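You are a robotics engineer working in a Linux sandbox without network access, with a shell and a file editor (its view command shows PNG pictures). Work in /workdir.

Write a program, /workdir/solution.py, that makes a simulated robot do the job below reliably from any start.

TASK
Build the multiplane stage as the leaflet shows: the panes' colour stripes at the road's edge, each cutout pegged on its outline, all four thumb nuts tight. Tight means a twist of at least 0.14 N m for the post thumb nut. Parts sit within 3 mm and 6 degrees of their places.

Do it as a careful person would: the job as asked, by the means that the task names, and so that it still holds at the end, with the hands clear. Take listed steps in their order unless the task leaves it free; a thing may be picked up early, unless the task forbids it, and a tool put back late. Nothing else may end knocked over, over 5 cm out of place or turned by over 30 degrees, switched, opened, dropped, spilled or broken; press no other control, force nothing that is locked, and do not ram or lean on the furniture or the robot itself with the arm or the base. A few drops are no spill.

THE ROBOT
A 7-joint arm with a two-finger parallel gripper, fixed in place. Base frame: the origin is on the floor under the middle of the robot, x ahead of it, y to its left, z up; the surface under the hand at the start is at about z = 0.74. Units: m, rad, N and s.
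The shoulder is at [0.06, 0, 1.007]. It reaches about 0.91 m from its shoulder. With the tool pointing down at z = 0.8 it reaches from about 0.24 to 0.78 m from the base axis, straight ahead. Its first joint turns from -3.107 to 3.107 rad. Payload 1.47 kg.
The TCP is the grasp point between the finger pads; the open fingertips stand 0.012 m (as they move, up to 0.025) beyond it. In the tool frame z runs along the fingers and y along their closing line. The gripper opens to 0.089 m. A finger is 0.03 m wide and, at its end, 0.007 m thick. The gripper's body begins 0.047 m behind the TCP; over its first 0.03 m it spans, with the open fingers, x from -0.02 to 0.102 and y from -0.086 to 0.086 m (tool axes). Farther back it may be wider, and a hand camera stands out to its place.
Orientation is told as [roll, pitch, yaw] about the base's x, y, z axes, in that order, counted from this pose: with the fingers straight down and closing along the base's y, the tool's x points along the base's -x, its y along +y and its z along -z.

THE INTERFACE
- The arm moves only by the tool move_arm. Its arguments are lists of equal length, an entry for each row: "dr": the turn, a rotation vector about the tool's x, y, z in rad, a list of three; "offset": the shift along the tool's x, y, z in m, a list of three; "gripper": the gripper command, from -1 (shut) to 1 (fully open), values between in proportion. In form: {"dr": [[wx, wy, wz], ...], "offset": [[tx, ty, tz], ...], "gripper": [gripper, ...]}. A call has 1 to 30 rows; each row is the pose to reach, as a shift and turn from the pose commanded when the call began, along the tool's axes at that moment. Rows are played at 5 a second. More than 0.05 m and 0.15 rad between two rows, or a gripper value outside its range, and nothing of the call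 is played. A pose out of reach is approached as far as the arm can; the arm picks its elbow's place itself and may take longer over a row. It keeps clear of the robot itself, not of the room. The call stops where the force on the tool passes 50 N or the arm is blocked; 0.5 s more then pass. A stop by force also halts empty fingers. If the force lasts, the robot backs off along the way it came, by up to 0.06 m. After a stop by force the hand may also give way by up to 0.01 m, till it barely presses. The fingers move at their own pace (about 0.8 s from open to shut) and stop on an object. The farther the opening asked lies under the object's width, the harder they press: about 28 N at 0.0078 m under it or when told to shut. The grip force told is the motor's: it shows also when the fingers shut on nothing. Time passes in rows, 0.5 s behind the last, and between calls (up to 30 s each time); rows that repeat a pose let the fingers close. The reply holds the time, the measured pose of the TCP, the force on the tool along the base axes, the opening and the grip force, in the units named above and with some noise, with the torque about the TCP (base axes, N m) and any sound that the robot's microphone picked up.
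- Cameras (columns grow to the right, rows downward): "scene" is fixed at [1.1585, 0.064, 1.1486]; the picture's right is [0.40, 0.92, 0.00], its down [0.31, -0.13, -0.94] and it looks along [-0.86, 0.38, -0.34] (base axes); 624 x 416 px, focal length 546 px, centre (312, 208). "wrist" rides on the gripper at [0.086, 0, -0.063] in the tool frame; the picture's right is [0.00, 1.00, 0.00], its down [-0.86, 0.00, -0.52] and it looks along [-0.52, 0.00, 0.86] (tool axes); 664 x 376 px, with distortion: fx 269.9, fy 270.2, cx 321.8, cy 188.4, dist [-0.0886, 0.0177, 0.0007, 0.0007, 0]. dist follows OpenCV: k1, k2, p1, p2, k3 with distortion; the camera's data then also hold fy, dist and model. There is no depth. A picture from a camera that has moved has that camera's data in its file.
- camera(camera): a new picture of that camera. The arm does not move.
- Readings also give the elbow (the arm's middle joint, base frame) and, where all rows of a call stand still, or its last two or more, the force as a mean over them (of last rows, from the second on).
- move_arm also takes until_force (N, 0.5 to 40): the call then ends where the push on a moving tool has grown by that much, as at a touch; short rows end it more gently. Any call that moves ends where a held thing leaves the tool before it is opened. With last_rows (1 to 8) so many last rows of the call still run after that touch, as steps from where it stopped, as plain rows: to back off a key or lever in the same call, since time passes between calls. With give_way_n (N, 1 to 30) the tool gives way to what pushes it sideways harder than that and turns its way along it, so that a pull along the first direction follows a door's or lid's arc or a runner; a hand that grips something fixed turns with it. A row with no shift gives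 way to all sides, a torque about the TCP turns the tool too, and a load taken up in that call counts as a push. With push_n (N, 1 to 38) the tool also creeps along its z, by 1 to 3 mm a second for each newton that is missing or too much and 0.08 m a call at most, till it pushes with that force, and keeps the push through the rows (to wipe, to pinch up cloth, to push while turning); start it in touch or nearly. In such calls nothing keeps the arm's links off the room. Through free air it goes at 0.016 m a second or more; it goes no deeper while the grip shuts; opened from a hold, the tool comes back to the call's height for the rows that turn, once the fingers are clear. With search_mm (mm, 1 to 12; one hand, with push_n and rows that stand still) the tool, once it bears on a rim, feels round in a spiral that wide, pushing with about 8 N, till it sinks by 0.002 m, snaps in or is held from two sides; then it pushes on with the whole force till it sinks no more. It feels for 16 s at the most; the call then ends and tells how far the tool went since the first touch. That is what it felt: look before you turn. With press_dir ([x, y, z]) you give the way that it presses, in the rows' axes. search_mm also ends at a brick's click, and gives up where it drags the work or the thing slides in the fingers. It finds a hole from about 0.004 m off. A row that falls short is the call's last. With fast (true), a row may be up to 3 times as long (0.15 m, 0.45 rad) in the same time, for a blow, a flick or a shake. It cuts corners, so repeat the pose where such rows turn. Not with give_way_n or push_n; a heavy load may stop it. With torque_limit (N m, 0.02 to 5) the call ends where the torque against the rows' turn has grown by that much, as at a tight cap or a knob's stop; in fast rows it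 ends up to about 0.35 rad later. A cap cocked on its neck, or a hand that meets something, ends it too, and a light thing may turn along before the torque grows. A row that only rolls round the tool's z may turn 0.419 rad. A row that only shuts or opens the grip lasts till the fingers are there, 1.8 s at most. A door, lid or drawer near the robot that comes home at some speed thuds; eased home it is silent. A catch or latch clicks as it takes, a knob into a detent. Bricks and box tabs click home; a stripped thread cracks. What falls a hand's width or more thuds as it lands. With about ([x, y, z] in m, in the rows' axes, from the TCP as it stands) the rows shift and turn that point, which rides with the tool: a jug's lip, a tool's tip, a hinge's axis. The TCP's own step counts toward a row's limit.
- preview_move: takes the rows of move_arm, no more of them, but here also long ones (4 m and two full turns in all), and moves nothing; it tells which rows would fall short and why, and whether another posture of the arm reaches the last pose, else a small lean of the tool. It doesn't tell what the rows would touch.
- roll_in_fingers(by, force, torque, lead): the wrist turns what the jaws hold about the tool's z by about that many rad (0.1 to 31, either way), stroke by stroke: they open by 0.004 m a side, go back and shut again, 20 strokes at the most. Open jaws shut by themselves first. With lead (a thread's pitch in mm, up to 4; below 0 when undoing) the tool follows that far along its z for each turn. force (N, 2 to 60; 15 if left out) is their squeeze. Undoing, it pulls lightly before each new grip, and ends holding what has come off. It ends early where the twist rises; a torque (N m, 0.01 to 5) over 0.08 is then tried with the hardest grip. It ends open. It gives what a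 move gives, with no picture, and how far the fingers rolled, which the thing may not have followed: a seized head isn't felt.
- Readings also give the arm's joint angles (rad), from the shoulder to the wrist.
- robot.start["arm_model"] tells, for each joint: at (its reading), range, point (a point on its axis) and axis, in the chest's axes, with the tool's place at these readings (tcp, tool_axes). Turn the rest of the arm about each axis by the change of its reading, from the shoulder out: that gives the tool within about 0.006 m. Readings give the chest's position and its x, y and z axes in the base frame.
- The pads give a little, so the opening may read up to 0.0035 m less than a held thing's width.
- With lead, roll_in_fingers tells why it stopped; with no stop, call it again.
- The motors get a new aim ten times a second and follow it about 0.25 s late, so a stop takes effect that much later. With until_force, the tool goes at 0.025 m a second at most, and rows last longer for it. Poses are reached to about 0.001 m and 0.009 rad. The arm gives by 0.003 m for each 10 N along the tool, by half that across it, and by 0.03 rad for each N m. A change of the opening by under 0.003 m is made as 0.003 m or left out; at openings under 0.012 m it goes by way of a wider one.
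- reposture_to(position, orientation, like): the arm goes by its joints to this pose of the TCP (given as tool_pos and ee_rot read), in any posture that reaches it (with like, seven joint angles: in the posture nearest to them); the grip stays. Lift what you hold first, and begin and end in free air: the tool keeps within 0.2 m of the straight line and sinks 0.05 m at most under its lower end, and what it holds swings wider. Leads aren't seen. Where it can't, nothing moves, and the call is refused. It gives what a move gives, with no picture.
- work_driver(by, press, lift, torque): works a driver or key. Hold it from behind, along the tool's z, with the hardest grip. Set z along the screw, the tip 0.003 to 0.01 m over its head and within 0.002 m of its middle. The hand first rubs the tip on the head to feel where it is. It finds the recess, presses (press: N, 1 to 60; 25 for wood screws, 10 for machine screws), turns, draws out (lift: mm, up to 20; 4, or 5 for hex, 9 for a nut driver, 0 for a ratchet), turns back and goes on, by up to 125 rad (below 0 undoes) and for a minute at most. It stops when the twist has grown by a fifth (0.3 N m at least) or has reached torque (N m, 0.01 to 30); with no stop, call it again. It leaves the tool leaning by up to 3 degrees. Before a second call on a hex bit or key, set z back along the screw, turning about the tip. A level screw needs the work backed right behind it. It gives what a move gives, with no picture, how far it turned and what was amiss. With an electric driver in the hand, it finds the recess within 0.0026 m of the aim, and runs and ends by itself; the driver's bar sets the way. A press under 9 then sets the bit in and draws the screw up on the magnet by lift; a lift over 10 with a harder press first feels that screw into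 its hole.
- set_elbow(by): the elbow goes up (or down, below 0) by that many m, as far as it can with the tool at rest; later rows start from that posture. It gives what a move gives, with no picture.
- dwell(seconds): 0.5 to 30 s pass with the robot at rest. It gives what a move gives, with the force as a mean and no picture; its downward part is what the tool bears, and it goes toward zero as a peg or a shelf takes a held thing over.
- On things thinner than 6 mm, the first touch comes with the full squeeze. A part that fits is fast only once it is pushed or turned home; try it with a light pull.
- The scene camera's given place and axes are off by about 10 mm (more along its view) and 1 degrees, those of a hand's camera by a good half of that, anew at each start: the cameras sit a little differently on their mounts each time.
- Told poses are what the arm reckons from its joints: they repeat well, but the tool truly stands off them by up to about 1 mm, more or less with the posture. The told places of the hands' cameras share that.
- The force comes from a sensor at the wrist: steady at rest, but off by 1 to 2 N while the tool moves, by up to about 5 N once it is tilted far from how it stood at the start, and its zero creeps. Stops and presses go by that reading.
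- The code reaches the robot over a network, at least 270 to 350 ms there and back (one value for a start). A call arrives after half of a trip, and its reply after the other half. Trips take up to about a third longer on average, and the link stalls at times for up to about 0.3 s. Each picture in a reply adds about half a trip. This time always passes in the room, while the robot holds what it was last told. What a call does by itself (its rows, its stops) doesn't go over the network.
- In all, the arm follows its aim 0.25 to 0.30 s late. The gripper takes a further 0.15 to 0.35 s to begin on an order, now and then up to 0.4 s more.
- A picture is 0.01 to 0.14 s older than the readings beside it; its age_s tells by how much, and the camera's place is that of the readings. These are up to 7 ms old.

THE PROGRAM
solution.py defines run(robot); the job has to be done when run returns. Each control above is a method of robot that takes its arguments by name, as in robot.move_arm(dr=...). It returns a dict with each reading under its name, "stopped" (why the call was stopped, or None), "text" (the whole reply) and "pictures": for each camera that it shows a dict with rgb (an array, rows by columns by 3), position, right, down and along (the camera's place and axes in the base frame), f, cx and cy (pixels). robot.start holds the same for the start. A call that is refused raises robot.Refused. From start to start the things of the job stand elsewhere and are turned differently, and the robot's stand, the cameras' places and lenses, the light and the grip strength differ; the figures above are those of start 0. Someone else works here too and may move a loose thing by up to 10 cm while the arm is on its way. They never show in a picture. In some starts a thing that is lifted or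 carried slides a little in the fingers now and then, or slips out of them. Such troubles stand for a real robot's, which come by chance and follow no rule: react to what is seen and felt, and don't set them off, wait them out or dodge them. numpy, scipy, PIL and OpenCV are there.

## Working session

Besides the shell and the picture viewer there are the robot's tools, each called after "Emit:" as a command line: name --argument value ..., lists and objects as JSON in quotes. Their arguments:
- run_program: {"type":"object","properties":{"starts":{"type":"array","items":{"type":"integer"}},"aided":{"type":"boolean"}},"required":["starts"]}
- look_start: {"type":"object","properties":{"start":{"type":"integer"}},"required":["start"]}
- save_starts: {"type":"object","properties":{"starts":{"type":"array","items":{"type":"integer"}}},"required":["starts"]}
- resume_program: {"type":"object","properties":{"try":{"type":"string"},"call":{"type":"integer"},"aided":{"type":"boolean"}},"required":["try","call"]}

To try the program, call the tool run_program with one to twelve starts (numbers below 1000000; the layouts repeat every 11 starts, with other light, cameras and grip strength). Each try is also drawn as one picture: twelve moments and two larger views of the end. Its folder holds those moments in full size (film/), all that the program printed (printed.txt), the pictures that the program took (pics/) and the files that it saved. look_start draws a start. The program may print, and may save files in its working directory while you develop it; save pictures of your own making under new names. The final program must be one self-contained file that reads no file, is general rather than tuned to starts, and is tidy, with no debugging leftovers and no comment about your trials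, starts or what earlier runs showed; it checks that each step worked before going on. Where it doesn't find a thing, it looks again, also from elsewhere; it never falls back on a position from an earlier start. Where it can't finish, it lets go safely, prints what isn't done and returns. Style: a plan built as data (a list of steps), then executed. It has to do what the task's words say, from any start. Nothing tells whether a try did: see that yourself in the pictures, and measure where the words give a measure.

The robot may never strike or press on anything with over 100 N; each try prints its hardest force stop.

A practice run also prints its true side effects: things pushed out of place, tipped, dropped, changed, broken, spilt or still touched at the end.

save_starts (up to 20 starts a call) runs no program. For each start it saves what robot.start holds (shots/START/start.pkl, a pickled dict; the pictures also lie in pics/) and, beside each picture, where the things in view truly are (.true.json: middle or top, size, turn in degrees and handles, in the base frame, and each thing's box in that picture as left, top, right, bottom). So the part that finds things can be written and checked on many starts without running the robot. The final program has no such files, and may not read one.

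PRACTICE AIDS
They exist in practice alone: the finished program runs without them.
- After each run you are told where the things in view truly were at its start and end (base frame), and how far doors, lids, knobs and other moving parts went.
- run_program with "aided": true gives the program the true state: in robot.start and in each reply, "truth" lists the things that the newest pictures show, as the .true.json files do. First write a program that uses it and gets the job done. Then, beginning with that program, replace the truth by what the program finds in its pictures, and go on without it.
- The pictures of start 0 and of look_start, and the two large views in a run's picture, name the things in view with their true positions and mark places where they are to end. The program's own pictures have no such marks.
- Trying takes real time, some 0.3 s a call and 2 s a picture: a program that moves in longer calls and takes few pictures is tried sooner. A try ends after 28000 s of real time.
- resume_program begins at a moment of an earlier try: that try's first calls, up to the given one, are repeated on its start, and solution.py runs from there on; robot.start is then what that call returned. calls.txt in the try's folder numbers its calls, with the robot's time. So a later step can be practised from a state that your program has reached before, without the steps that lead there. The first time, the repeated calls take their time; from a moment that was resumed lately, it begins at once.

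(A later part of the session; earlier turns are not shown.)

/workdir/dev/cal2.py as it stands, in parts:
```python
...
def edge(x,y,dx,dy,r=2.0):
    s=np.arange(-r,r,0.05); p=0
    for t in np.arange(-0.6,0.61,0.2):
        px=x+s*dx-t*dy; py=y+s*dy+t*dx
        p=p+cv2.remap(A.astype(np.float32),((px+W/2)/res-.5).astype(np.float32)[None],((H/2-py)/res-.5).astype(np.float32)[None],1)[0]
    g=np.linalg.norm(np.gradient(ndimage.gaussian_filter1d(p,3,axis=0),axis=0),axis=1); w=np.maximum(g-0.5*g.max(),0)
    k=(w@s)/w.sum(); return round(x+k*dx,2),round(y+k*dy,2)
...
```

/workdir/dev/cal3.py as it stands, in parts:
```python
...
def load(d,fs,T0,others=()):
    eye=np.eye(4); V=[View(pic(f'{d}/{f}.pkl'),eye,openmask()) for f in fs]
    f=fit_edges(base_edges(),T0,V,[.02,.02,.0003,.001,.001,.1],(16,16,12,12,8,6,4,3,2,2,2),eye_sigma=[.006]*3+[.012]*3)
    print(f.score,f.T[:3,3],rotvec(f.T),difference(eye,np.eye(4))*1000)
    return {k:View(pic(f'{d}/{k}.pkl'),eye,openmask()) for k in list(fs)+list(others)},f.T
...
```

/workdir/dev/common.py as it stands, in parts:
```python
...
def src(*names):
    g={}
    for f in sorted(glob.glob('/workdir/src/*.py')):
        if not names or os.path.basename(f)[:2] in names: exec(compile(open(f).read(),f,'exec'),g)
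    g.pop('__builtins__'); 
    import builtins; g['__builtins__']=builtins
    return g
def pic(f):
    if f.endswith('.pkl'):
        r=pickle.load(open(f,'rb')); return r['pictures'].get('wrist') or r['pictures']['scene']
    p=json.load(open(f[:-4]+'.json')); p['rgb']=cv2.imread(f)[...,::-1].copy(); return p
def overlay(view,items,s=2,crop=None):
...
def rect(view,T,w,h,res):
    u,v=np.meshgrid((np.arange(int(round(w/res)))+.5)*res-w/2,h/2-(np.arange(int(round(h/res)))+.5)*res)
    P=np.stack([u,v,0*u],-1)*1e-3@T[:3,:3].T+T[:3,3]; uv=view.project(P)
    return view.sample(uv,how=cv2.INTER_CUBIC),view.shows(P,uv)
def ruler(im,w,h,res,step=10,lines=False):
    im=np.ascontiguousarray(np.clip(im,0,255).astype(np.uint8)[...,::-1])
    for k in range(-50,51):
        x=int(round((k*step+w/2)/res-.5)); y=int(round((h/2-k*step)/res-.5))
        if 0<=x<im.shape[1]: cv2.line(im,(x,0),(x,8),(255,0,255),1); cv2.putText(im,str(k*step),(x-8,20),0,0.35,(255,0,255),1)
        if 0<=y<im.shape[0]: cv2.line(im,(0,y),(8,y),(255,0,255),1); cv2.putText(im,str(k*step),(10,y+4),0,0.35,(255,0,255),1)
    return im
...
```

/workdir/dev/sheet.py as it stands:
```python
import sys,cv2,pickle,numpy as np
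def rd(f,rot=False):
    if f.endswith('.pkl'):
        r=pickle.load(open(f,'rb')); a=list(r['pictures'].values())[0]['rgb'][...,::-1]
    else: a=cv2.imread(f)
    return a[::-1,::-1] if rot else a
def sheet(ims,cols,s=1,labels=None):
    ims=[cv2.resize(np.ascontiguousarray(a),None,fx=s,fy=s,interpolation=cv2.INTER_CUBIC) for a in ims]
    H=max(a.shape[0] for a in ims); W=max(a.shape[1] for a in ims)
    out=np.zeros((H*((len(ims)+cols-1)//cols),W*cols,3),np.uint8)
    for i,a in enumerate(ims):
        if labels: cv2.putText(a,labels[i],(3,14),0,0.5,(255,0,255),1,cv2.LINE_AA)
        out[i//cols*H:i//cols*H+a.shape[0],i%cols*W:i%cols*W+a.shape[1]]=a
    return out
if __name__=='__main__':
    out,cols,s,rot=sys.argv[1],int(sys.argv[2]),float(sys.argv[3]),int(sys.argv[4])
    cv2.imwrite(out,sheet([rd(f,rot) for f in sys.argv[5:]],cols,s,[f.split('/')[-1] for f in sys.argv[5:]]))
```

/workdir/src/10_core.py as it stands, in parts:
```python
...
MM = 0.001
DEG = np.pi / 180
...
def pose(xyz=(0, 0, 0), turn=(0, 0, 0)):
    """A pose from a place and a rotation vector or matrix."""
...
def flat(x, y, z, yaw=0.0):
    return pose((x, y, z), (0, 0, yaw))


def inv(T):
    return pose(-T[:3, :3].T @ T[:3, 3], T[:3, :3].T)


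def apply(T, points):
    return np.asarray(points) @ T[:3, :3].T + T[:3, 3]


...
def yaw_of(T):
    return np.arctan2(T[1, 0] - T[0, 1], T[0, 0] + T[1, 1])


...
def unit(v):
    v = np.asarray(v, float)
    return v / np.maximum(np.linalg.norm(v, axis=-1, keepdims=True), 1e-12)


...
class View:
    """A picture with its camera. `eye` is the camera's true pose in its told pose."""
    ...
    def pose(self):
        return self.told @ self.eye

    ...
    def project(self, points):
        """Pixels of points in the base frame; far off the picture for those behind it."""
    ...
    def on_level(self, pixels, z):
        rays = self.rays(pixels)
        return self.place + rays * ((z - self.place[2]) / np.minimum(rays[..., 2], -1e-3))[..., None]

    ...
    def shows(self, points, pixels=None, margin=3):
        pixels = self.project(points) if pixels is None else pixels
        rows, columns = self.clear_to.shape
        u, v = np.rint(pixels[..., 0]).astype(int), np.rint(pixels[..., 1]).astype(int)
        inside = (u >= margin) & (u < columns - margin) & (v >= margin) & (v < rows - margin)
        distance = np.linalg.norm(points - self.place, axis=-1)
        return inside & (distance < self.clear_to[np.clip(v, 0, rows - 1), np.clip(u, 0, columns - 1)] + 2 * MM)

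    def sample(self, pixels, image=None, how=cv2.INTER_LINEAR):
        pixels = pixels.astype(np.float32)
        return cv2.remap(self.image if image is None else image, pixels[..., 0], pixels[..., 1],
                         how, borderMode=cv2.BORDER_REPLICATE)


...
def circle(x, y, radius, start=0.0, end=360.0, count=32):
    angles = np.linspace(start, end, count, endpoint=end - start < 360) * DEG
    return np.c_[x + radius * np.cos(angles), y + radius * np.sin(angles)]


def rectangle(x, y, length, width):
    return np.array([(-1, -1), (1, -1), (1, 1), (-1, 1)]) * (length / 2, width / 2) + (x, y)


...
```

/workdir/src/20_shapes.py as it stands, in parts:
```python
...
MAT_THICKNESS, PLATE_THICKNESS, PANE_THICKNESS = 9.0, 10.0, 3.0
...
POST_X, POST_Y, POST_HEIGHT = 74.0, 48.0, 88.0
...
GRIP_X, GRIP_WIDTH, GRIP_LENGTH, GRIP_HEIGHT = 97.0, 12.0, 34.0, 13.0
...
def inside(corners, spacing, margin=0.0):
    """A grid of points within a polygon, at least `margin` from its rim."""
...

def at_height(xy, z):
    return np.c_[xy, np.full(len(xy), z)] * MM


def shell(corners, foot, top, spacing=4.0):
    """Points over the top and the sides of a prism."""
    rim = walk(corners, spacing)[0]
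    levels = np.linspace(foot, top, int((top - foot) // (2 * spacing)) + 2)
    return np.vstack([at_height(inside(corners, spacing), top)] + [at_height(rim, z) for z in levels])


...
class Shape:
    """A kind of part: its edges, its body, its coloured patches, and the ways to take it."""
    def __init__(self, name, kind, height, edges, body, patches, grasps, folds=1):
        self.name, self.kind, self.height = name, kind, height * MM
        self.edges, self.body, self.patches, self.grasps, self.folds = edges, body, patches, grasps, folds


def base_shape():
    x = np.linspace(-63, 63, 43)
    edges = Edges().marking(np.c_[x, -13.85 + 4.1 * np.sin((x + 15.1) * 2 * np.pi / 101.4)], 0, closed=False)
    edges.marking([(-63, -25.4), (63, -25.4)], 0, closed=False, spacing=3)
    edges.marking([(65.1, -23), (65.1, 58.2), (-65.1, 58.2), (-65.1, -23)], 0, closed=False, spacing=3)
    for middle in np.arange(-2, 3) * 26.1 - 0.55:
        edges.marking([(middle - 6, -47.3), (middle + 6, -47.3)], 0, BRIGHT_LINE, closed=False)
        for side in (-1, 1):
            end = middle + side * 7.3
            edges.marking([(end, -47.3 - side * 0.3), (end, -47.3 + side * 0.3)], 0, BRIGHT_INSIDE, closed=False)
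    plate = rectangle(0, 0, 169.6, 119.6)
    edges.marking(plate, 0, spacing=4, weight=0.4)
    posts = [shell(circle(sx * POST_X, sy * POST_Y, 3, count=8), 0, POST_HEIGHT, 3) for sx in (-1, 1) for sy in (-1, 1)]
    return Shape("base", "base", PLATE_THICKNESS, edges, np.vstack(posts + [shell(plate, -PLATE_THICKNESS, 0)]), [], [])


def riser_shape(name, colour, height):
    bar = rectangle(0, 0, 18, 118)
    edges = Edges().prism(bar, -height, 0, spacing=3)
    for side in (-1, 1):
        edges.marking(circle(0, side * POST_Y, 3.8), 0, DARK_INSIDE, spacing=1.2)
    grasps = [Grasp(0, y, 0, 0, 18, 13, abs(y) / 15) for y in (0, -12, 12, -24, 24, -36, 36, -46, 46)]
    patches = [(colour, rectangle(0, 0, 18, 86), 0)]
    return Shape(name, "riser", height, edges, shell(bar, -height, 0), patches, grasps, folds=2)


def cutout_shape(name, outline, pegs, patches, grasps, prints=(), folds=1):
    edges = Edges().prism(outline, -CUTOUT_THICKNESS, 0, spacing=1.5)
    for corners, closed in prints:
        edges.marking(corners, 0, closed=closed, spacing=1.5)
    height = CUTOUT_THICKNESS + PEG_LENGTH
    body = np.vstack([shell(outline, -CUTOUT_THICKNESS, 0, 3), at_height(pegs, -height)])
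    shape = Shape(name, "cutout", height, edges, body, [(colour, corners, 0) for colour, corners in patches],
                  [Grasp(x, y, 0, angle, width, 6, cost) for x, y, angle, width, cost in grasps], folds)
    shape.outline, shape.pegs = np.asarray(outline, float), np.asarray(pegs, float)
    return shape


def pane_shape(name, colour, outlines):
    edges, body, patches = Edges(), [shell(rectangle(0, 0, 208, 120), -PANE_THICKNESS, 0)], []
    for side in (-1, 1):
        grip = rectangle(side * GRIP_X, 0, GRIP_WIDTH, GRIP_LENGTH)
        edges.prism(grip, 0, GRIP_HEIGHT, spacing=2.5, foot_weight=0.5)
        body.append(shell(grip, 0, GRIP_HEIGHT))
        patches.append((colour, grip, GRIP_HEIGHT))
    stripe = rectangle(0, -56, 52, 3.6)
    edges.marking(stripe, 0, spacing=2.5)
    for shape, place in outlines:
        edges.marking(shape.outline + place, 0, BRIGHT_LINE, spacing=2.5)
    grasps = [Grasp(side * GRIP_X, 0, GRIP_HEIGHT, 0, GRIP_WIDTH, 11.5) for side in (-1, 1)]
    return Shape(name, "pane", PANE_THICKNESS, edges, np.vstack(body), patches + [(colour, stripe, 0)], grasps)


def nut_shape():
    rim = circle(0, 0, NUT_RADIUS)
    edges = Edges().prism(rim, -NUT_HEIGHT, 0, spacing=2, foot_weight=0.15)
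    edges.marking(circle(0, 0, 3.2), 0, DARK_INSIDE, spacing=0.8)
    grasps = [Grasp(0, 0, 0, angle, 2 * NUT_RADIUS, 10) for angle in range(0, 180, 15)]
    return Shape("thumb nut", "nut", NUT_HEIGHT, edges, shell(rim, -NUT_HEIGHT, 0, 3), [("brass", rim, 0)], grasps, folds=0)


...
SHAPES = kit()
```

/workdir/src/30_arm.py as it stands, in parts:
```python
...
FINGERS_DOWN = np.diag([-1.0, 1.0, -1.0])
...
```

```bash
cd /workdir
python - <<'E'
import json,glob,numpy as np
for k in range(11):
    th=json.load(open(glob.glob(f'shots/{k}/pics/*wrist.true.json')[0]))['things']
    th2=json.load(open(glob.glob(f'shots/{k}/pics/*scene.true.json')[0]))['things']
    if len(th2)>len(th): th=th2
    print('---',k,len(th))
    for t in th:
        c=np.array(t['centre']); r=np.hypot(c[0]-.06,c[1]); az=np.degrees(np.arctan2(c[1],c[0]-.06))
        odd=t['tilt']>0 or r>0.72 or 'sun' in t['name'] or (('riser' in t['name']) and abs(t['foot_top_z'][0]-.749)>.001)
        if odd: print('  ',t['name'][:16].ljust(16),c,'yaw',t['yaw'],'tilt',t['tilt'],t['foot_top_z'],'r %.3f az %d'%(r,az), 'beta %d'%((t['yaw']+90-az+90)%180-90) if 'riser' in t['name'] else '')
E
python - <<'E'
import cv2,glob,sys
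sys.path.insert(0,'/workdir/dev')
from sheet import sheet
f=lambda k: cv2.imread(glob.glob(f'/workdir/shots/{k}/pics/*scene.png')[0])
ims=[f(4)[0:170,180:360],f(7)[0:170,150:330],f(9)[0:170,110:290],f(1)[0:170,110:290]]
for n,(x,y) in (('01_28s',(330,40)),('09_401s',(190,40)),('04_117s',(200,30)),('11_604s',(210,0))):
    a=cv2.imread(f'/workdir/runs/006_start4/film/{n}.png'); ims.append(a[y:y+170,x:x+180])
cv2.imwrite('/workdir/tmp/a.png',sheet(ims,4,2.2))
E
```

```text
--- 0 16
   pane with blue g [0.555 0.535 0.765] yaw 0.0 tilt 0 [0.757, 0.773] r 0.729 az 47 
   sun cutout       [0.205 0.323 0.758] yaw 0.0 tilt 0 [0.751, 0.765] r 0.354 az 65 
   low riser        [0.721 0.486 0.749] yaw -28.0 tilt 0 [0.74, 0.758] r 0.820 az 36 beta 25
--- 1 16
   tall riser       [ 0.78  -0.111  0.755] yaw 173.0 tilt 0 [0.74, 0.77] r 0.729 az -8 beta -88
   pane with blue g [0.806 0.163 0.765] yaw -45.0 tilt 0 [0.757, 0.773] r 0.764 az 12 
   sun cutout       [0.388 0.247 0.756] yaw -34.0 tilt 22 [0.743, 0.768] r 0.411 az 36 
   medium riser     [0.901 0.011 0.752] yaw -40.0 tilt 0 [0.74, 0.764] r 0.841 az 0 beta 49
   pane with green  [0.292 0.449 0.765] yaw -35.0 tilt 4 [0.749, 0.78] r 0.505 az 62 
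   house cutout     [0.465 0.214 0.758] yaw 140.0 tilt 21 [0.743, 0.773] r 0.458 az 27 
   tree cutout      [0.44  0.307 0.757] yaw 158.0 tilt 9 [0.746, 0.768] r 0.489 az 38 
--- 2 16
   tall riser       [0.755 0.37  0.764] yaw 0.0 tilt 0 [0.749, 0.779] r 0.787 az 28 beta 61
   pane with blue g [0.744 0.545 0.765] yaw 173.0 tilt 0 [0.757, 0.773] r 0.875 az 38 
   sun cutout       [0.306 0.27  0.751] yaw 101.0 tilt 38 [0.732, 0.769] r 0.365 az 47 
   medium riser     [0.715 0.37  0.761] yaw 0.0 tilt 0 [0.749, 0.773] r 0.752 az 29 beta 60
   house cutout     [0.442 0.282 0.754] yaw -29.0 tilt 27 [0.735, 0.773] r 0.475 az 36 
   low riser        [0.862 0.346 0.754] yaw -98.0 tilt 5 [0.74, 0.769] r 0.873 az 23 beta -31
   pane with purple [0.121 0.582 0.763] yaw 76.0 tilt 8 [0.74, 0.787] r 0.585 az 84 
--- 3 16
   tall riser       [0.655 0.42  0.764] yaw 0.0 tilt 0 [0.749, 0.779] r 0.728 az 35 beta 54
   pane with blue g [0.605 0.585 0.765] yaw 0.0 tilt 0 [0.757, 0.773] r 0.800 az 47 
   sun cutout       [0.239 0.325 0.748] yaw 6.0 tilt 26 [0.734, 0.762] r 0.371 az 61 
   house cutout     [0.308 0.366 0.756] yaw 19.0 tilt 16 [0.741, 0.771] r 0.442 az 55 
   low riser        [0.755 0.439 0.755] yaw -88.0 tilt 6 [0.74, 0.769] r 0.822 az 32 beta -30
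--- 4 16
   tall riser       [ 0.488 -0.451  0.755] yaw 119.0 tilt 0 [0.74, 0.77] r 0.622 az -46 beta 75
   cloud cutout     [ 0.569 -0.05   0.755] yaw -28.0 tilt 21 [0.743, 0.766] r 0.511 az -5 
   sun cutout       [0.465 0.066 0.756] yaw -21.0 tilt 0 [0.749, 0.763] r 0.410 az 9 
--- 5 16
   pane with blue g [0.605 0.535 0.765] yaw 0.0 tilt 0 [0.757, 0.773] r 0.764 az 44 
   cloud cutout     [0.434 0.418 0.757] yaw -102.0 tilt 4 [0.748, 0.766] r 0.561 az 48 
   sun cutout       [0.252 0.295 0.756] yaw 170.0 tilt 0 [0.749, 0.763] r 0.352 az 56 
   pane with green  [-0.002  0.345  0.762] yaw -166.0 tilt 7 [0.74, 0.784] r 0.351 az 100 
   tree cutout      [0.226 0.362 0.755] yaw -167.0 tilt 11 [0.743, 0.766] r 0.398 az 65 
   low riser        [0.803 0.395 0.749] yaw -151.0 tilt 0 [0.74, 0.758] r 0.841 az 27 beta -88
--- 6 16
   pane with blue g [0.703 0.538 0.762] yaw 179.0 tilt 8 [0.74, 0.784] r 0.838 az 39 
   sun cutout       [0.19  0.29  0.756] yaw -30.0 tilt 0 [0.749, 0.763] r 0.318 az 65 
   pane with green  [0.021 0.394 0.765] yaw 175.0 tilt 7 [0.744, 0.786] r 0.396 az 95 
   house cutout     [0.322 0.271 0.75 ] yaw 99.0 tilt 29 [0.732, 0.768] r 0.377 az 45 
   tree cutout      [0.21  0.371 0.755] yaw -91.0 tilt 11 [0.743, 0.766] r 0.400 az 67 
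   low riser        [0.733 0.372 0.756] yaw -138.0 tilt 9 [0.74, 0.772] r 0.769 az 28 beta -76
   ramp cutout      [0.317 0.381 0.757] yaw -43.0 tilt 9 [0.748, 0.766] r 0.460 az 55 
--- 7 16
   tall riser       [0.751 0.41  0.755] yaw 19.0 tilt 0 [0.74, 0.77] r 0.803 az 30 beta 78
   pane with blue g [0.555 0.585 0.765] yaw 0.0 tilt 0 [0.757, 0.773] r 0.766 az 49 
   sun cutout       [0.18  0.326 0.751] yaw 21.0 tilt 41 [0.731, 0.771] r 0.347 az 69 
   house cutout     [0.276 0.314 0.747] yaw -136.0 tilt 17 [0.732, 0.761] r 0.381 az 55 
   tree cutout      [0.182 0.422 0.755] yaw 120.0 tilt 11 [0.743, 0.766] r 0.439 az 73 
   low riser        [0.645 0.42  0.758] yaw 0.0 tilt 0 [0.749, 0.767] r 0.720 az 35 beta 54
--- 8 16
   tall riser       [ 0.332 -0.755  0.755] yaw 77.0 tilt 0 [0.74, 0.77] r 0.803 az -70 beta 57
   sun cutout       [ 0.269 -0.23   0.757] yaw -105.0 tilt 6 [0.748, 0.766] r 0.311 az -47 
   tree cutout      [ 0.368 -0.22   0.757] yaw -101.0 tilt 7 [0.747, 0.767] r 0.379 az -35 
   pane with purple [0.485 0.036 0.764] yaw 92.0 tilt 9 [0.74, 0.788] r 0.427 az 4 
--- 9 16
   tall riser       [0.735 0.467 0.762] yaw 70.0 tilt 7 [0.74, 0.784] r 0.821 az 34 beta -54
   pane with blue g [0.605 0.585 0.765] yaw 0.0 tilt 0 [0.757, 0.773] r 0.800 az 47 
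   cloud cutout     [0.408 0.466 0.755] yaw -1.0 tilt 21 [0.743, 0.766] r 0.582 az 53 
   sun cutout       [0.248 0.323 0.747] yaw -13.0 tilt 24 [0.734, 0.761] r 0.374 az 59 
   house cutout     [0.338 0.326 0.752] yaw -53.0 tilt 27 [0.735, 0.768] r 0.428 az 49 
   low riser        [0.802 0.361 0.749] yaw 119.0 tilt 0 [0.74, 0.758] r 0.825 az 25 beta 3
--- 10 16
   pane with blue g [0.605 0.535 0.765] yaw 0.0 tilt 0 [0.757, 0.773] r 0.764 az 44 
   sun cutout       [0.255 0.277 0.751] yaw 62.0 tilt 38 [0.732, 0.769] r 0.339 az 54 
   house cutout     [0.338 0.294 0.756] yaw -116.0 tilt 17 [0.741, 0.771] r 0.405 az 46 
   low riser        [0.741 0.399 0.755] yaw -154.0 tilt 10 [0.74, 0.769] r 0.789 az 30 beta 85
   pane with purple [0.057 0.548 0.763] yaw -84.0 tilt 6 [0.749, 0.777] r 0.548 az 90 
```

View /workdir/tmp/a.png

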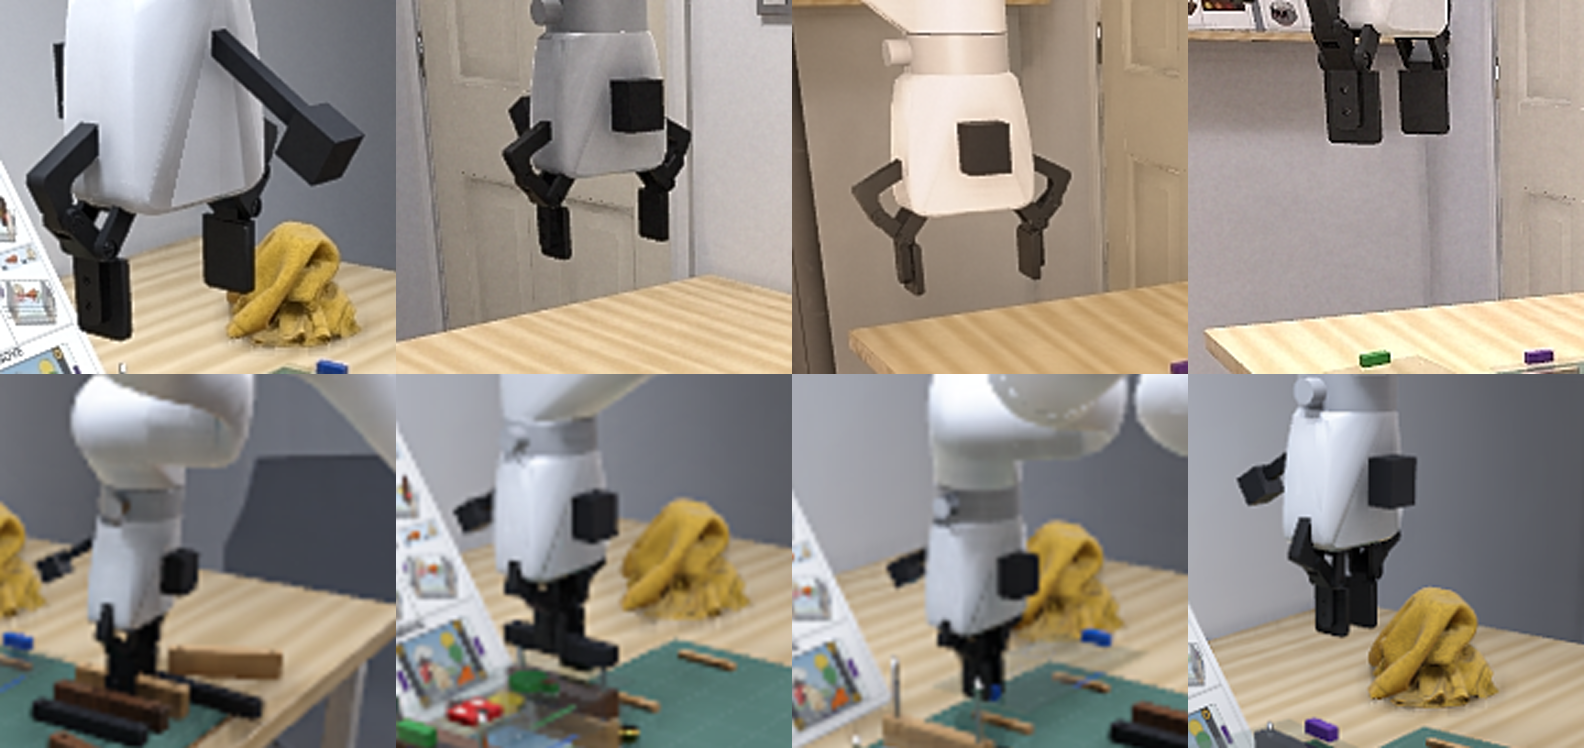

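```bash
cd /workdir && python - <<'E'
import sys; sys.path.insert(0,'/workdir/dev')
from common import *
globals().update(src('10','20','30'))
ims=[]
for k,plane in ((9,'yz'),(2,'yz'),(4,'xz'),(1,'xz')):
    r=pickle.load(open(f'shots/{k}/start.pkl','rb')); v=View(r['pictures']['scene'])
    T=pose(r['tool_pos'],Rotation.from_euler('xyz',r['ee_rot']).as_matrix()@FINGERS_DOWN)
    print(k,unit(apply(inv(T),v.place)),np.linalg.norm(v.place-T[:3,3]))
    R=np.array([[0,1,0],[0,0,-1],[-1,0,0]]).T if plane=='yz' else np.array([[1,0,0],[0,0,-1],[0,1,0]]).T
    im,_=rect(v,T@pose((0,0,-0.06),R),260,240,0.4); ims.append(ruler(im,260,240,0.4,20))
cv2.imwrite('tmp/a.png',sheet(ims,2,1))
E
```

```text
9 [-0.9186 -0.3239 -0.2264] 0.9555672556131253
2 [-0.9941 -0.0686 -0.0837] 0.9749687482170903
4 [ 0.6406  0.7167 -0.2756] 0.6419688076534559
1 [-0.4401 -0.8957 -0.0629] 0.7502292183059789
```

View /workdir/tmp/a.png

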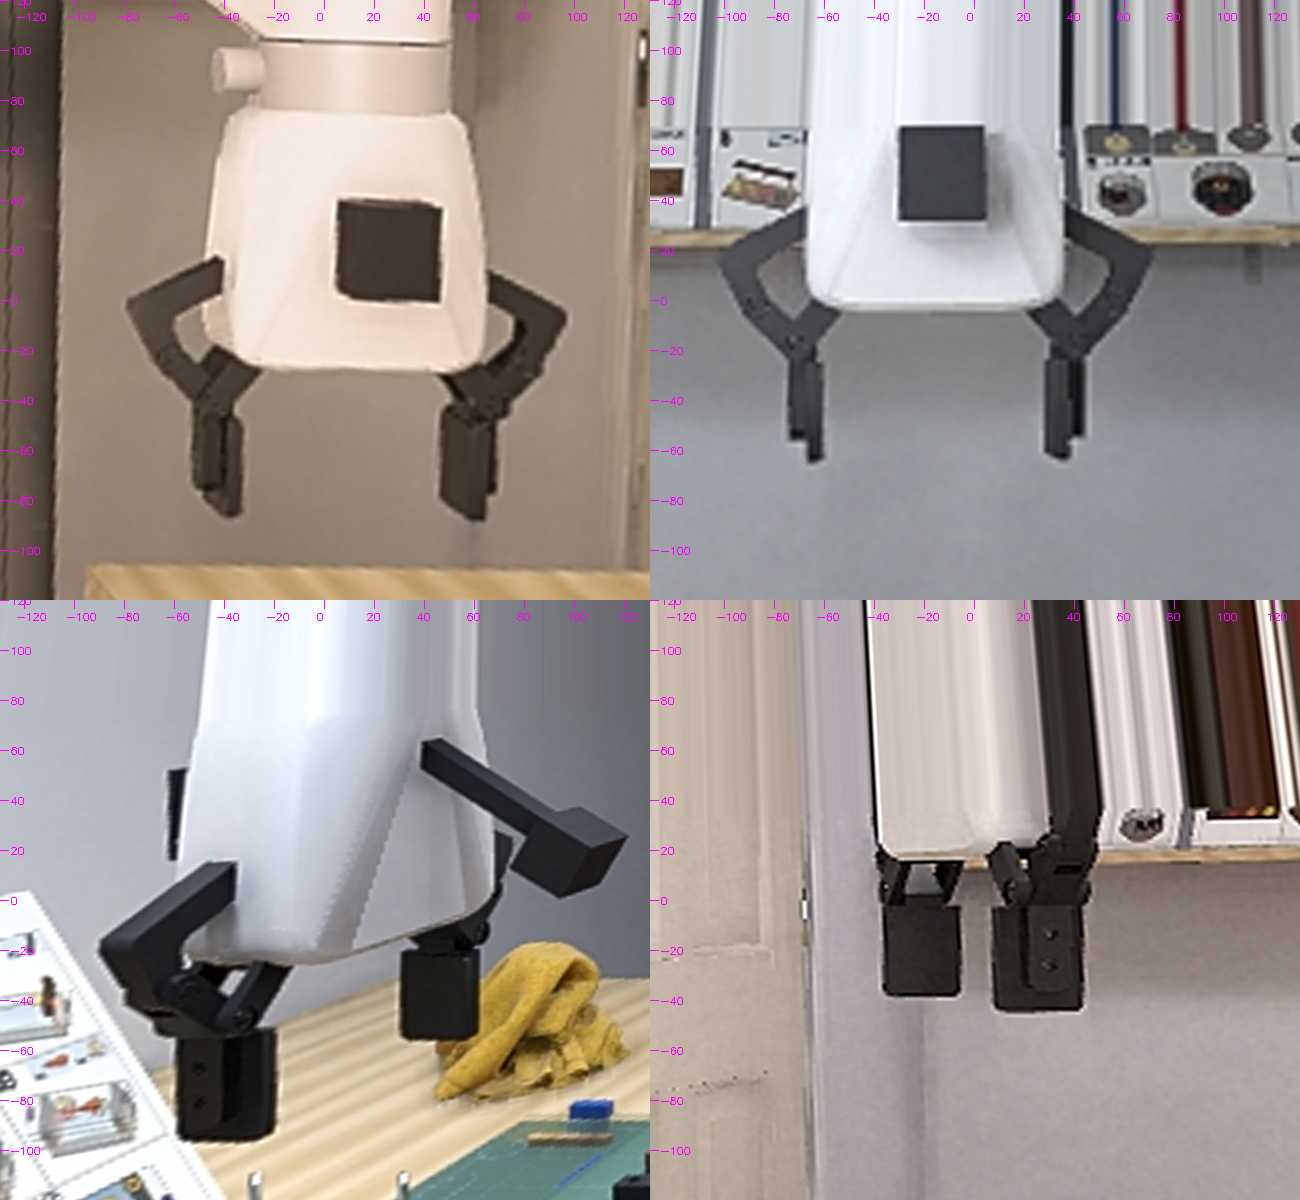

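```bash
cd /workdir
python - <<'E'
import sys; sys.path.insert(0,'/workdir/dev')
from common import *
globals().update(src('10','20','30'))
eye=pose(np.array([0.61,-1.82,-4.58])*1e-3,np.array([-5.17,3.89,-0.13])*1e-3); S=flat(0.6697,0,0.7592,-np.pi/2)
ims=[]
for k in ('002','007','012'):
    v=View(pic(f'runs/005_start4/pics/{k}_wrist.png'),eye)
    im,_=rect(v,S,200,150,0.4); ims.append(ruler(im,200,150,0.4,20))
    for name,(x,y) in dict(skytop=(0,50),skymid=(0,25),skylow=(0,0),hill=(0,-20),road=(0,-36),side=(75,0),mat=(0,-75),table=(0,110)).items():
        P=apply(S,at_height(rectangle(x,y,6,4),0)); print(k,name,v.sample(v.project(P)[None])[0].mean(0).round())
cv2.imwrite('tmp/a.png',sheet(ims,3,1))
E
```

```text
002 skytop [161. 209. 234.]
002 skymid [182. 216. 234.]
002 skylow [196. 219. 232.]
002 hill [160. 187. 155.]
002 road [142. 146. 159.]
002 side [127. 131. 143.]
002 mat [ 97. 130. 125.]
002 table [215. 198. 170.]
007 skytop [178. 227. 250.]
007 skymid [188. 224. 245.]
007 skylow [194. 218. 238.]
007 hill [148. 174. 142.]
007 road [128. 131. 143.]
007 side [154. 158. 173.]
007 mat [ 84. 115. 110.]
007 table [244. 224. 192.]
012 skytop [159. 208. 250.]
012 skymid [189. 225. 252.]
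012 skylow [210. 234. 251.]
012 hill [171. 197. 162.]
012 road [150. 154. 166.]
012 side [178. 182. 198.]
012 mat [107. 143. 136.]
012 table [226. 204. 174.]
```

View /workdir/tmp/a.png

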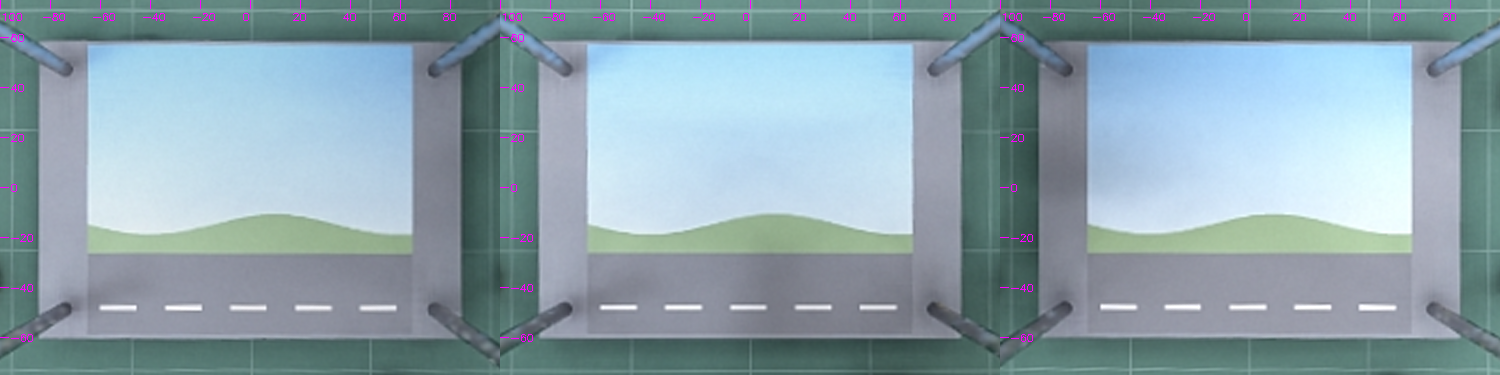

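```bash
cd /workdir && cat > src/25_search.py <<'E'


# ---------------------------------------------------------------- searching pictures

PALETTE = {
    "sky": [(175, 212, 238), (215, 235, 250)], "hill": [(160, 187, 152)], "road": [(140, 144, 156)],
    "mat": [(95, 130, 123)], "hole": [(35, 28, 20)],
    "wood": [(200, 165, 125)], "brown": [(130, 92, 75)], "black": [(55, 55, 62)],
    "yellow": [(220, 190, 50)], "white": [(215, 215, 225)], "green": [(60, 135, 75)], "red": [(180, 55, 60)],
    "orange": [(215, 125, 50)], "cream": [(215, 205, 190)], "blue": [(45, 95, 190)], "purple": [(125, 80, 180)],
    "brass": [(140, 120, 45), (250, 230, 120), (255, 255, 240)]}
CELL, DIRECTIONS = 3 * MM, 8


def likeness(rgb, colour):
    """How well pixels match a colour, from 0 to 1; hue counts for more than brightness."""
    logs = np.log(np.maximum(rgb, 0) + 20)
    best = 0
    for sample in np.log(np.array(PALETTE[colour], np.float32) + 20):
        offset = logs - sample
        brightness = offset.mean(-1)
        hue = ((offset - brightness[..., None]) ** 2).sum(-1) / (0.11 + 0.22 * np.linalg.norm(sample - sample.mean())) ** 2
        best = np.maximum(best, np.exp(-0.5 * (hue + (brightness / 0.45) ** 2)))
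    return best


class Chart:
    """A view laid flat on a level, as layers that tell where it shows each colour and each direction of edge."""

    def __init__(self, view, z, centre, cells):
        self.corner = np.asarray(centre[:2]) - cells * CELL / 2
        steps = (np.arange(3 * cells) + 0.5) * CELL / 3
        points = np.stack(np.broadcast_arrays(self.corner[0] + steps[None], self.corner[1] + steps[:, None], z), -1)
        pixels = view.project(points)
        shown = view.shows(points, pixels).astype(np.float32)
        picture = cv2.GaussianBlur(view.sample(pixels), (0, 0), 0.6)
        self.colours, self.shown = picture[1::3, 1::3], shown[1::3, 1::3]
        roots = np.sqrt(np.maximum(picture, 0))
        dx, dy = (cv2.Sobel(roots, cv2.CV_32F, *order) / 8 for order in ((1, 0), (0, 1)))
        cosine, sine, power = (dx * dx - dy * dy).mean(2), 2 * (dx * dy).mean(2), (dx * dx + dy * dy).mean(2)
        self.layers = {}
        for k in range(DIRECTIONS):
            angle = 2 * np.pi * k / DIRECTIONS
            across = np.maximum(-(cosine * np.cos(angle) + sine * np.sin(angle)) / (power + 1e-9), 0)
            response = (shown * across ** 2 * power / (power + 0.22 ** 2)).astype(np.float32)
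            self.layers[k] = (255 * cv2.dilate(response, np.ones((4, 4)))[1::3, 1::3]).astype(np.uint16)

    def layer(self, key):
        if key not in self.layers:
            self.layers[key] = (255 * self.shown * likeness(self.colours, key)).astype(np.uint16)
        return self.layers[key]


class Search:
    """Looks for shapes in a square of one view."""

    def __init__(self, view, centre, size):
        self.view, self.centre, self.cells, self.charts = view, centre, round(size / CELL), {}

    def chart(self, z):
        level = round(z / (4 * MM))
        if level not in self.charts:
            self.charts[level] = Chart(self.view, level * 4 * MM, self.centre, self.cells)
        return self.charts[level]

    def mean(self, points, keys, z, yaw, border):
        """For each place of a template, the mean of the layers under its points."""
        total = np.zeros((self.cells - 2 * border,) * 2, np.uint16)
        cells = np.rint(apply(flat(0, 0, 0, yaw), points)[:, :2] / CELL).astype(int) + border
        for (i, j), height, key in zip(cells.tolist(), points[:, 2].tolist(), keys):
            total += self.chart(z + height).layer(key)[j:j + len(total), i:i + len(total)]
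        return total * np.float32(1 / (255 * len(points)))

    def find(self, shape, z, count):
        """The likeliest poses of a shape that lies flat with its top at z, as (score, pose)."""
        upper = np.flatnonzero(shape.edges.faces[:, 0, 2] > 0)
        upper = upper[::int(np.ceil(len(upper) / 70))]
        points, along = shape.edges.point[upper], shape.edges.along[upper]
        radius = np.linalg.norm(np.vstack([points, shape.spots])[:, :2], axis=1).max()
        border = int(radius / CELL) + 2
        span = 2 * np.pi / shape.folds if shape.folds else 0
        best, best_yaw = 0, 0
        for yaw in np.linspace(0, span, int(span * radius / (1.3 * CELL)) + 1, endpoint=False):
            directions = np.rint((np.arctan2(along[:, 1], along[:, 0]) + yaw) * DIRECTIONS / np.pi).astype(int) % DIRECTIONS
            score = (self.mean(points, directions.tolist(), z, yaw, border)
                     * self.mean(shape.spots, shape.spot_colours, z, yaw, border))
            best_yaw, best = np.where(score > best, yaw, best_yaw), np.maximum(score, best)
        peaks = np.argwhere((best == ndimage.maximum_filter(best, 7)) & (best > 0.04))
        peaks = sorted(map(tuple, peaks), key=lambda peak: -best[peak])[:count]
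        return [(best[j, i], flat(*(self.chart(z).corner + (np.array([i, j]) + border + 0.5) * CELL), z, best_yaw[j, i]))
                for j, i in peaks]
E
python - <<'E'
import re
s=open('/workdir/src/20_shapes.py').read()
s=s.replace('''        self.edges, self.body, self.patches, self.grasps, self.folds = edges, body, patches, grasps, folds
''','''        self.edges, self.body, self.grasps, self.folds = edges, body, grasps, folds
        spots = [(colour, at_height(scattered(corners, count), z)) for colour, corners, z, count in patches]
        self.spots = np.vstack([points for _, points in spots])
        self.spot_colours = [colour for colour, points in spots for _ in points]
''')
s=s.replace('''def at_height(xy, z):''','''def scattered(corners, count):
    """So many points, spread over a polygon and clear of its rim."""
    area = cv2.contourArea(np.asarray(corners, np.float32))
    points = inside(corners, np.sqrt(area / count) / 3, margin=min(2.5, np.ptp(corners, axis=0).min() / 2.2))
    chosen = [points[0]]
    while len(chosen) < count:
        chosen.append(points[np.linalg.norm(points[:, None] - chosen, axis=2).min(1).argmax()])
    return np.array(chosen)


def at_height(xy, z):''')
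s=s.replace('''    return Shape("base", "base", PLATE_THICKNESS, edges, np.vstack(posts + [shell(plate, -PLATE_THICKNESS, 0)]), [], [])''',
'''    patches = [("sky", rectangle(0, 28, 124, 54), 0, 16), ("hill", rectangle(0, -21, 124, 6), 0, 6),
               ("road", rectangle(0, -36, 124, 14), 0, 6), ("mat", rectangle(0, -74, 170, 12), 0, 6)]
    return Shape("base", "base", PLATE_THICKNESS, edges, np.vstack(posts + [shell(plate, -PLATE_THICKNESS, 0)]), patches, [])''')
s=s.replace('''    patches = [(colour, rectangle(0, 0, 18, 86), 0)]''','''    patches = [(colour, rectangle(0, 0, 16, 84), 0, 14)] + [("hole", circle(0, side * POST_Y, 3), 0, 2) for side in (-1, 1)]''')
s=s.replace("[(colour, corners, 0) for colour, corners in patches]","[(colour, corners, 0, 20) for colour, corners in patches]")
s=s.replace("patches.append((colour, grip, GRIP_HEIGHT))","patches.append((colour, grip, GRIP_HEIGHT, 8))").replace("patches + [(colour, stripe, 0)]","patches + [(colour, stripe, 0, 5)]")
s=s.replace('[("brass", rim, 0)]','[("brass", rim, 0, 12), ("hole", circle(0, 0, 2), 0, 2)]')
open('/workdir/src/20_shapes.py','w').write(s)
E
cat > dev/t_base.py <<'E'
from common import *
import time
globals().update(src('10','20','25','30'))
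ims=[]
for k in range(11):
    r=pickle.load(open(f'/workdir/shots/{k}/start.pkl','rb'))
    for cam in ('scene','wrist'):
        v=View(r['pictures'][cam]); t=time.time()
        c=v.on_level(v.centre+(0,20),0.759)
        c=Search(v,c,1.2).find(SHAPES['base'],0.759,3)
        print(k,cam,[(round(float(s),2),T[:2,3].round(3),int(yaw_of(T)/DEG)) for s,T in c],round(time.time()-t,1))
        ims.append(overlay(v,[(SHAPES['base'].edges,T) for s,T in c[:1]],1))
cv2.imwrite('/workdir/tmp/a.png',sheet(ims,4,0.6))
E
cd dev && python t_base.py
```

```text
0 scene [(0.49, array([0.269, 0.554]), -2), (0.38, array([0.287, 0.551]), -2), (0.26, array([0.311, 0.551]), -4)] 0.9
0 wrist [(0.69, array([0.303, 0.53 ]), 0), (0.33, array([0.354, 0.533]), 0), (0.31, array([0.378, 0.533]), 2)] 0.7
1 scene [(0.3, array([0.581, 0.446]), -52), (0.3, array([0.599, 0.425]), -46), (0.29, array([0.566, 0.464]), -48)] 0.8
1 wrist [(0.59, array([0.619, 0.34 ]), -44), (0.28, array([0.664, 0.295]), 44), (0.27, array([0.568, 0.385]), -130)] 0.8
2 scene [(0.65, array([0.431, 0.512]), 2), (0.52, array([0.452, 0.515]), 0), (0.47, array([0.41 , 0.512]), 2)] 0.7
2 wrist [(0.8, array([0.457, 0.522]), 0), (0.54, array([0.439, 0.522]), 0), (0.31, array([0.511, 0.522]), -2)] 0.7
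3 scene [(0.52, array([0.373, 0.57 ]), 0), (0.4, array([0.388, 0.57 ]), -2), (0.28, array([0.373, 0.618]), 176)] 0.7
3 wrist [(0.24, array([0.347, 0.568]), 0), (0.23, array([0.365, 0.772]), -130), (0.23, array([0.347, 0.508]), 2)] 0.7
4 scene [(0.69, array([0.66 , 0.003]), -90), (0.48, array([0.66 , 0.021]), -88), (0.47, array([ 0.66 , -0.018]), -90)] 0.7
4 wrist [(0.55, array([0.667, 0.001]), -90), (0.41, array([0.667, 0.016]), -88), (0.39, array([ 0.667, -0.014]), -90)] 0.7
5 scene [(0.58, array([0.337, 0.502]), 2), (0.3, array([0.388, 0.502]), -2), (0.26, array([0.259, 0.502]), -2)] 0.7
5 wrist [(0.69, array([0.345, 0.526]), 0), (0.49, array([0.327, 0.526]), 0), (0.47, array([0.363, 0.526]), -2)] 0.7
6 scene [(0.62, array([0.347, 0.524]), 0), (0.48, array([0.329, 0.524]), 2), (0.42, array([0.368, 0.524]), 4)] 0.7
6 wrist [(0.21, array([0.46 , 0.364]), 90), (0.21, array([0.502, 0.361]), -90), (0.2, array([0.424, 0.364]), -94)] 0.7
7 scene [(0.63, array([0.339, 0.539]), 0), (0.47, array([0.357, 0.542]), 4), (0.3, array([0.285, 0.542]), -2)] 0.7
7 wrist [(0.72, array([0.302, 0.583]), 0), (0.49, array([0.284, 0.583]), 0), (0.26, array([0.302, 0.625]), -176)] 0.8
8 scene [(0.6, array([ 0.472, -0.286]), -88), (0.44, array([ 0.472, -0.265]), -90), (0.44, array([ 0.472, -0.307]), -90)] 0.7
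8 wrist [(0.75, array([ 0.466, -0.292]), -90), (0.52, array([ 0.466, -0.274]), -90), (0.35, array([ 0.466, -0.343]), -90)] 0.7
9 scene [(0.47, array([0.381, 0.548]), 0), (0.29, array([0.402, 0.548]), -2), (0.28, array([0.363, 0.548]), 0)] 0.9
9 wrist [(0.59, array([0.342, 0.551]), 0), (0.24, array([0.342, 0.596]), -176), (0.21, array([0.363, 0.596]), 178)] 0.7
10 scene [(0.48, array([0.309, 0.533]), -2), (0.4, array([0.33, 0.53]), -2), (0.3, array([0.249, 0.536]), -4)] 0.9
10 wrist [(0.59, array([0.36 , 0.521]), 0), (0.44, array([0.342, 0.521]), 0), (0.28, array([0.321, 0.521]), -2)] 0.7
```

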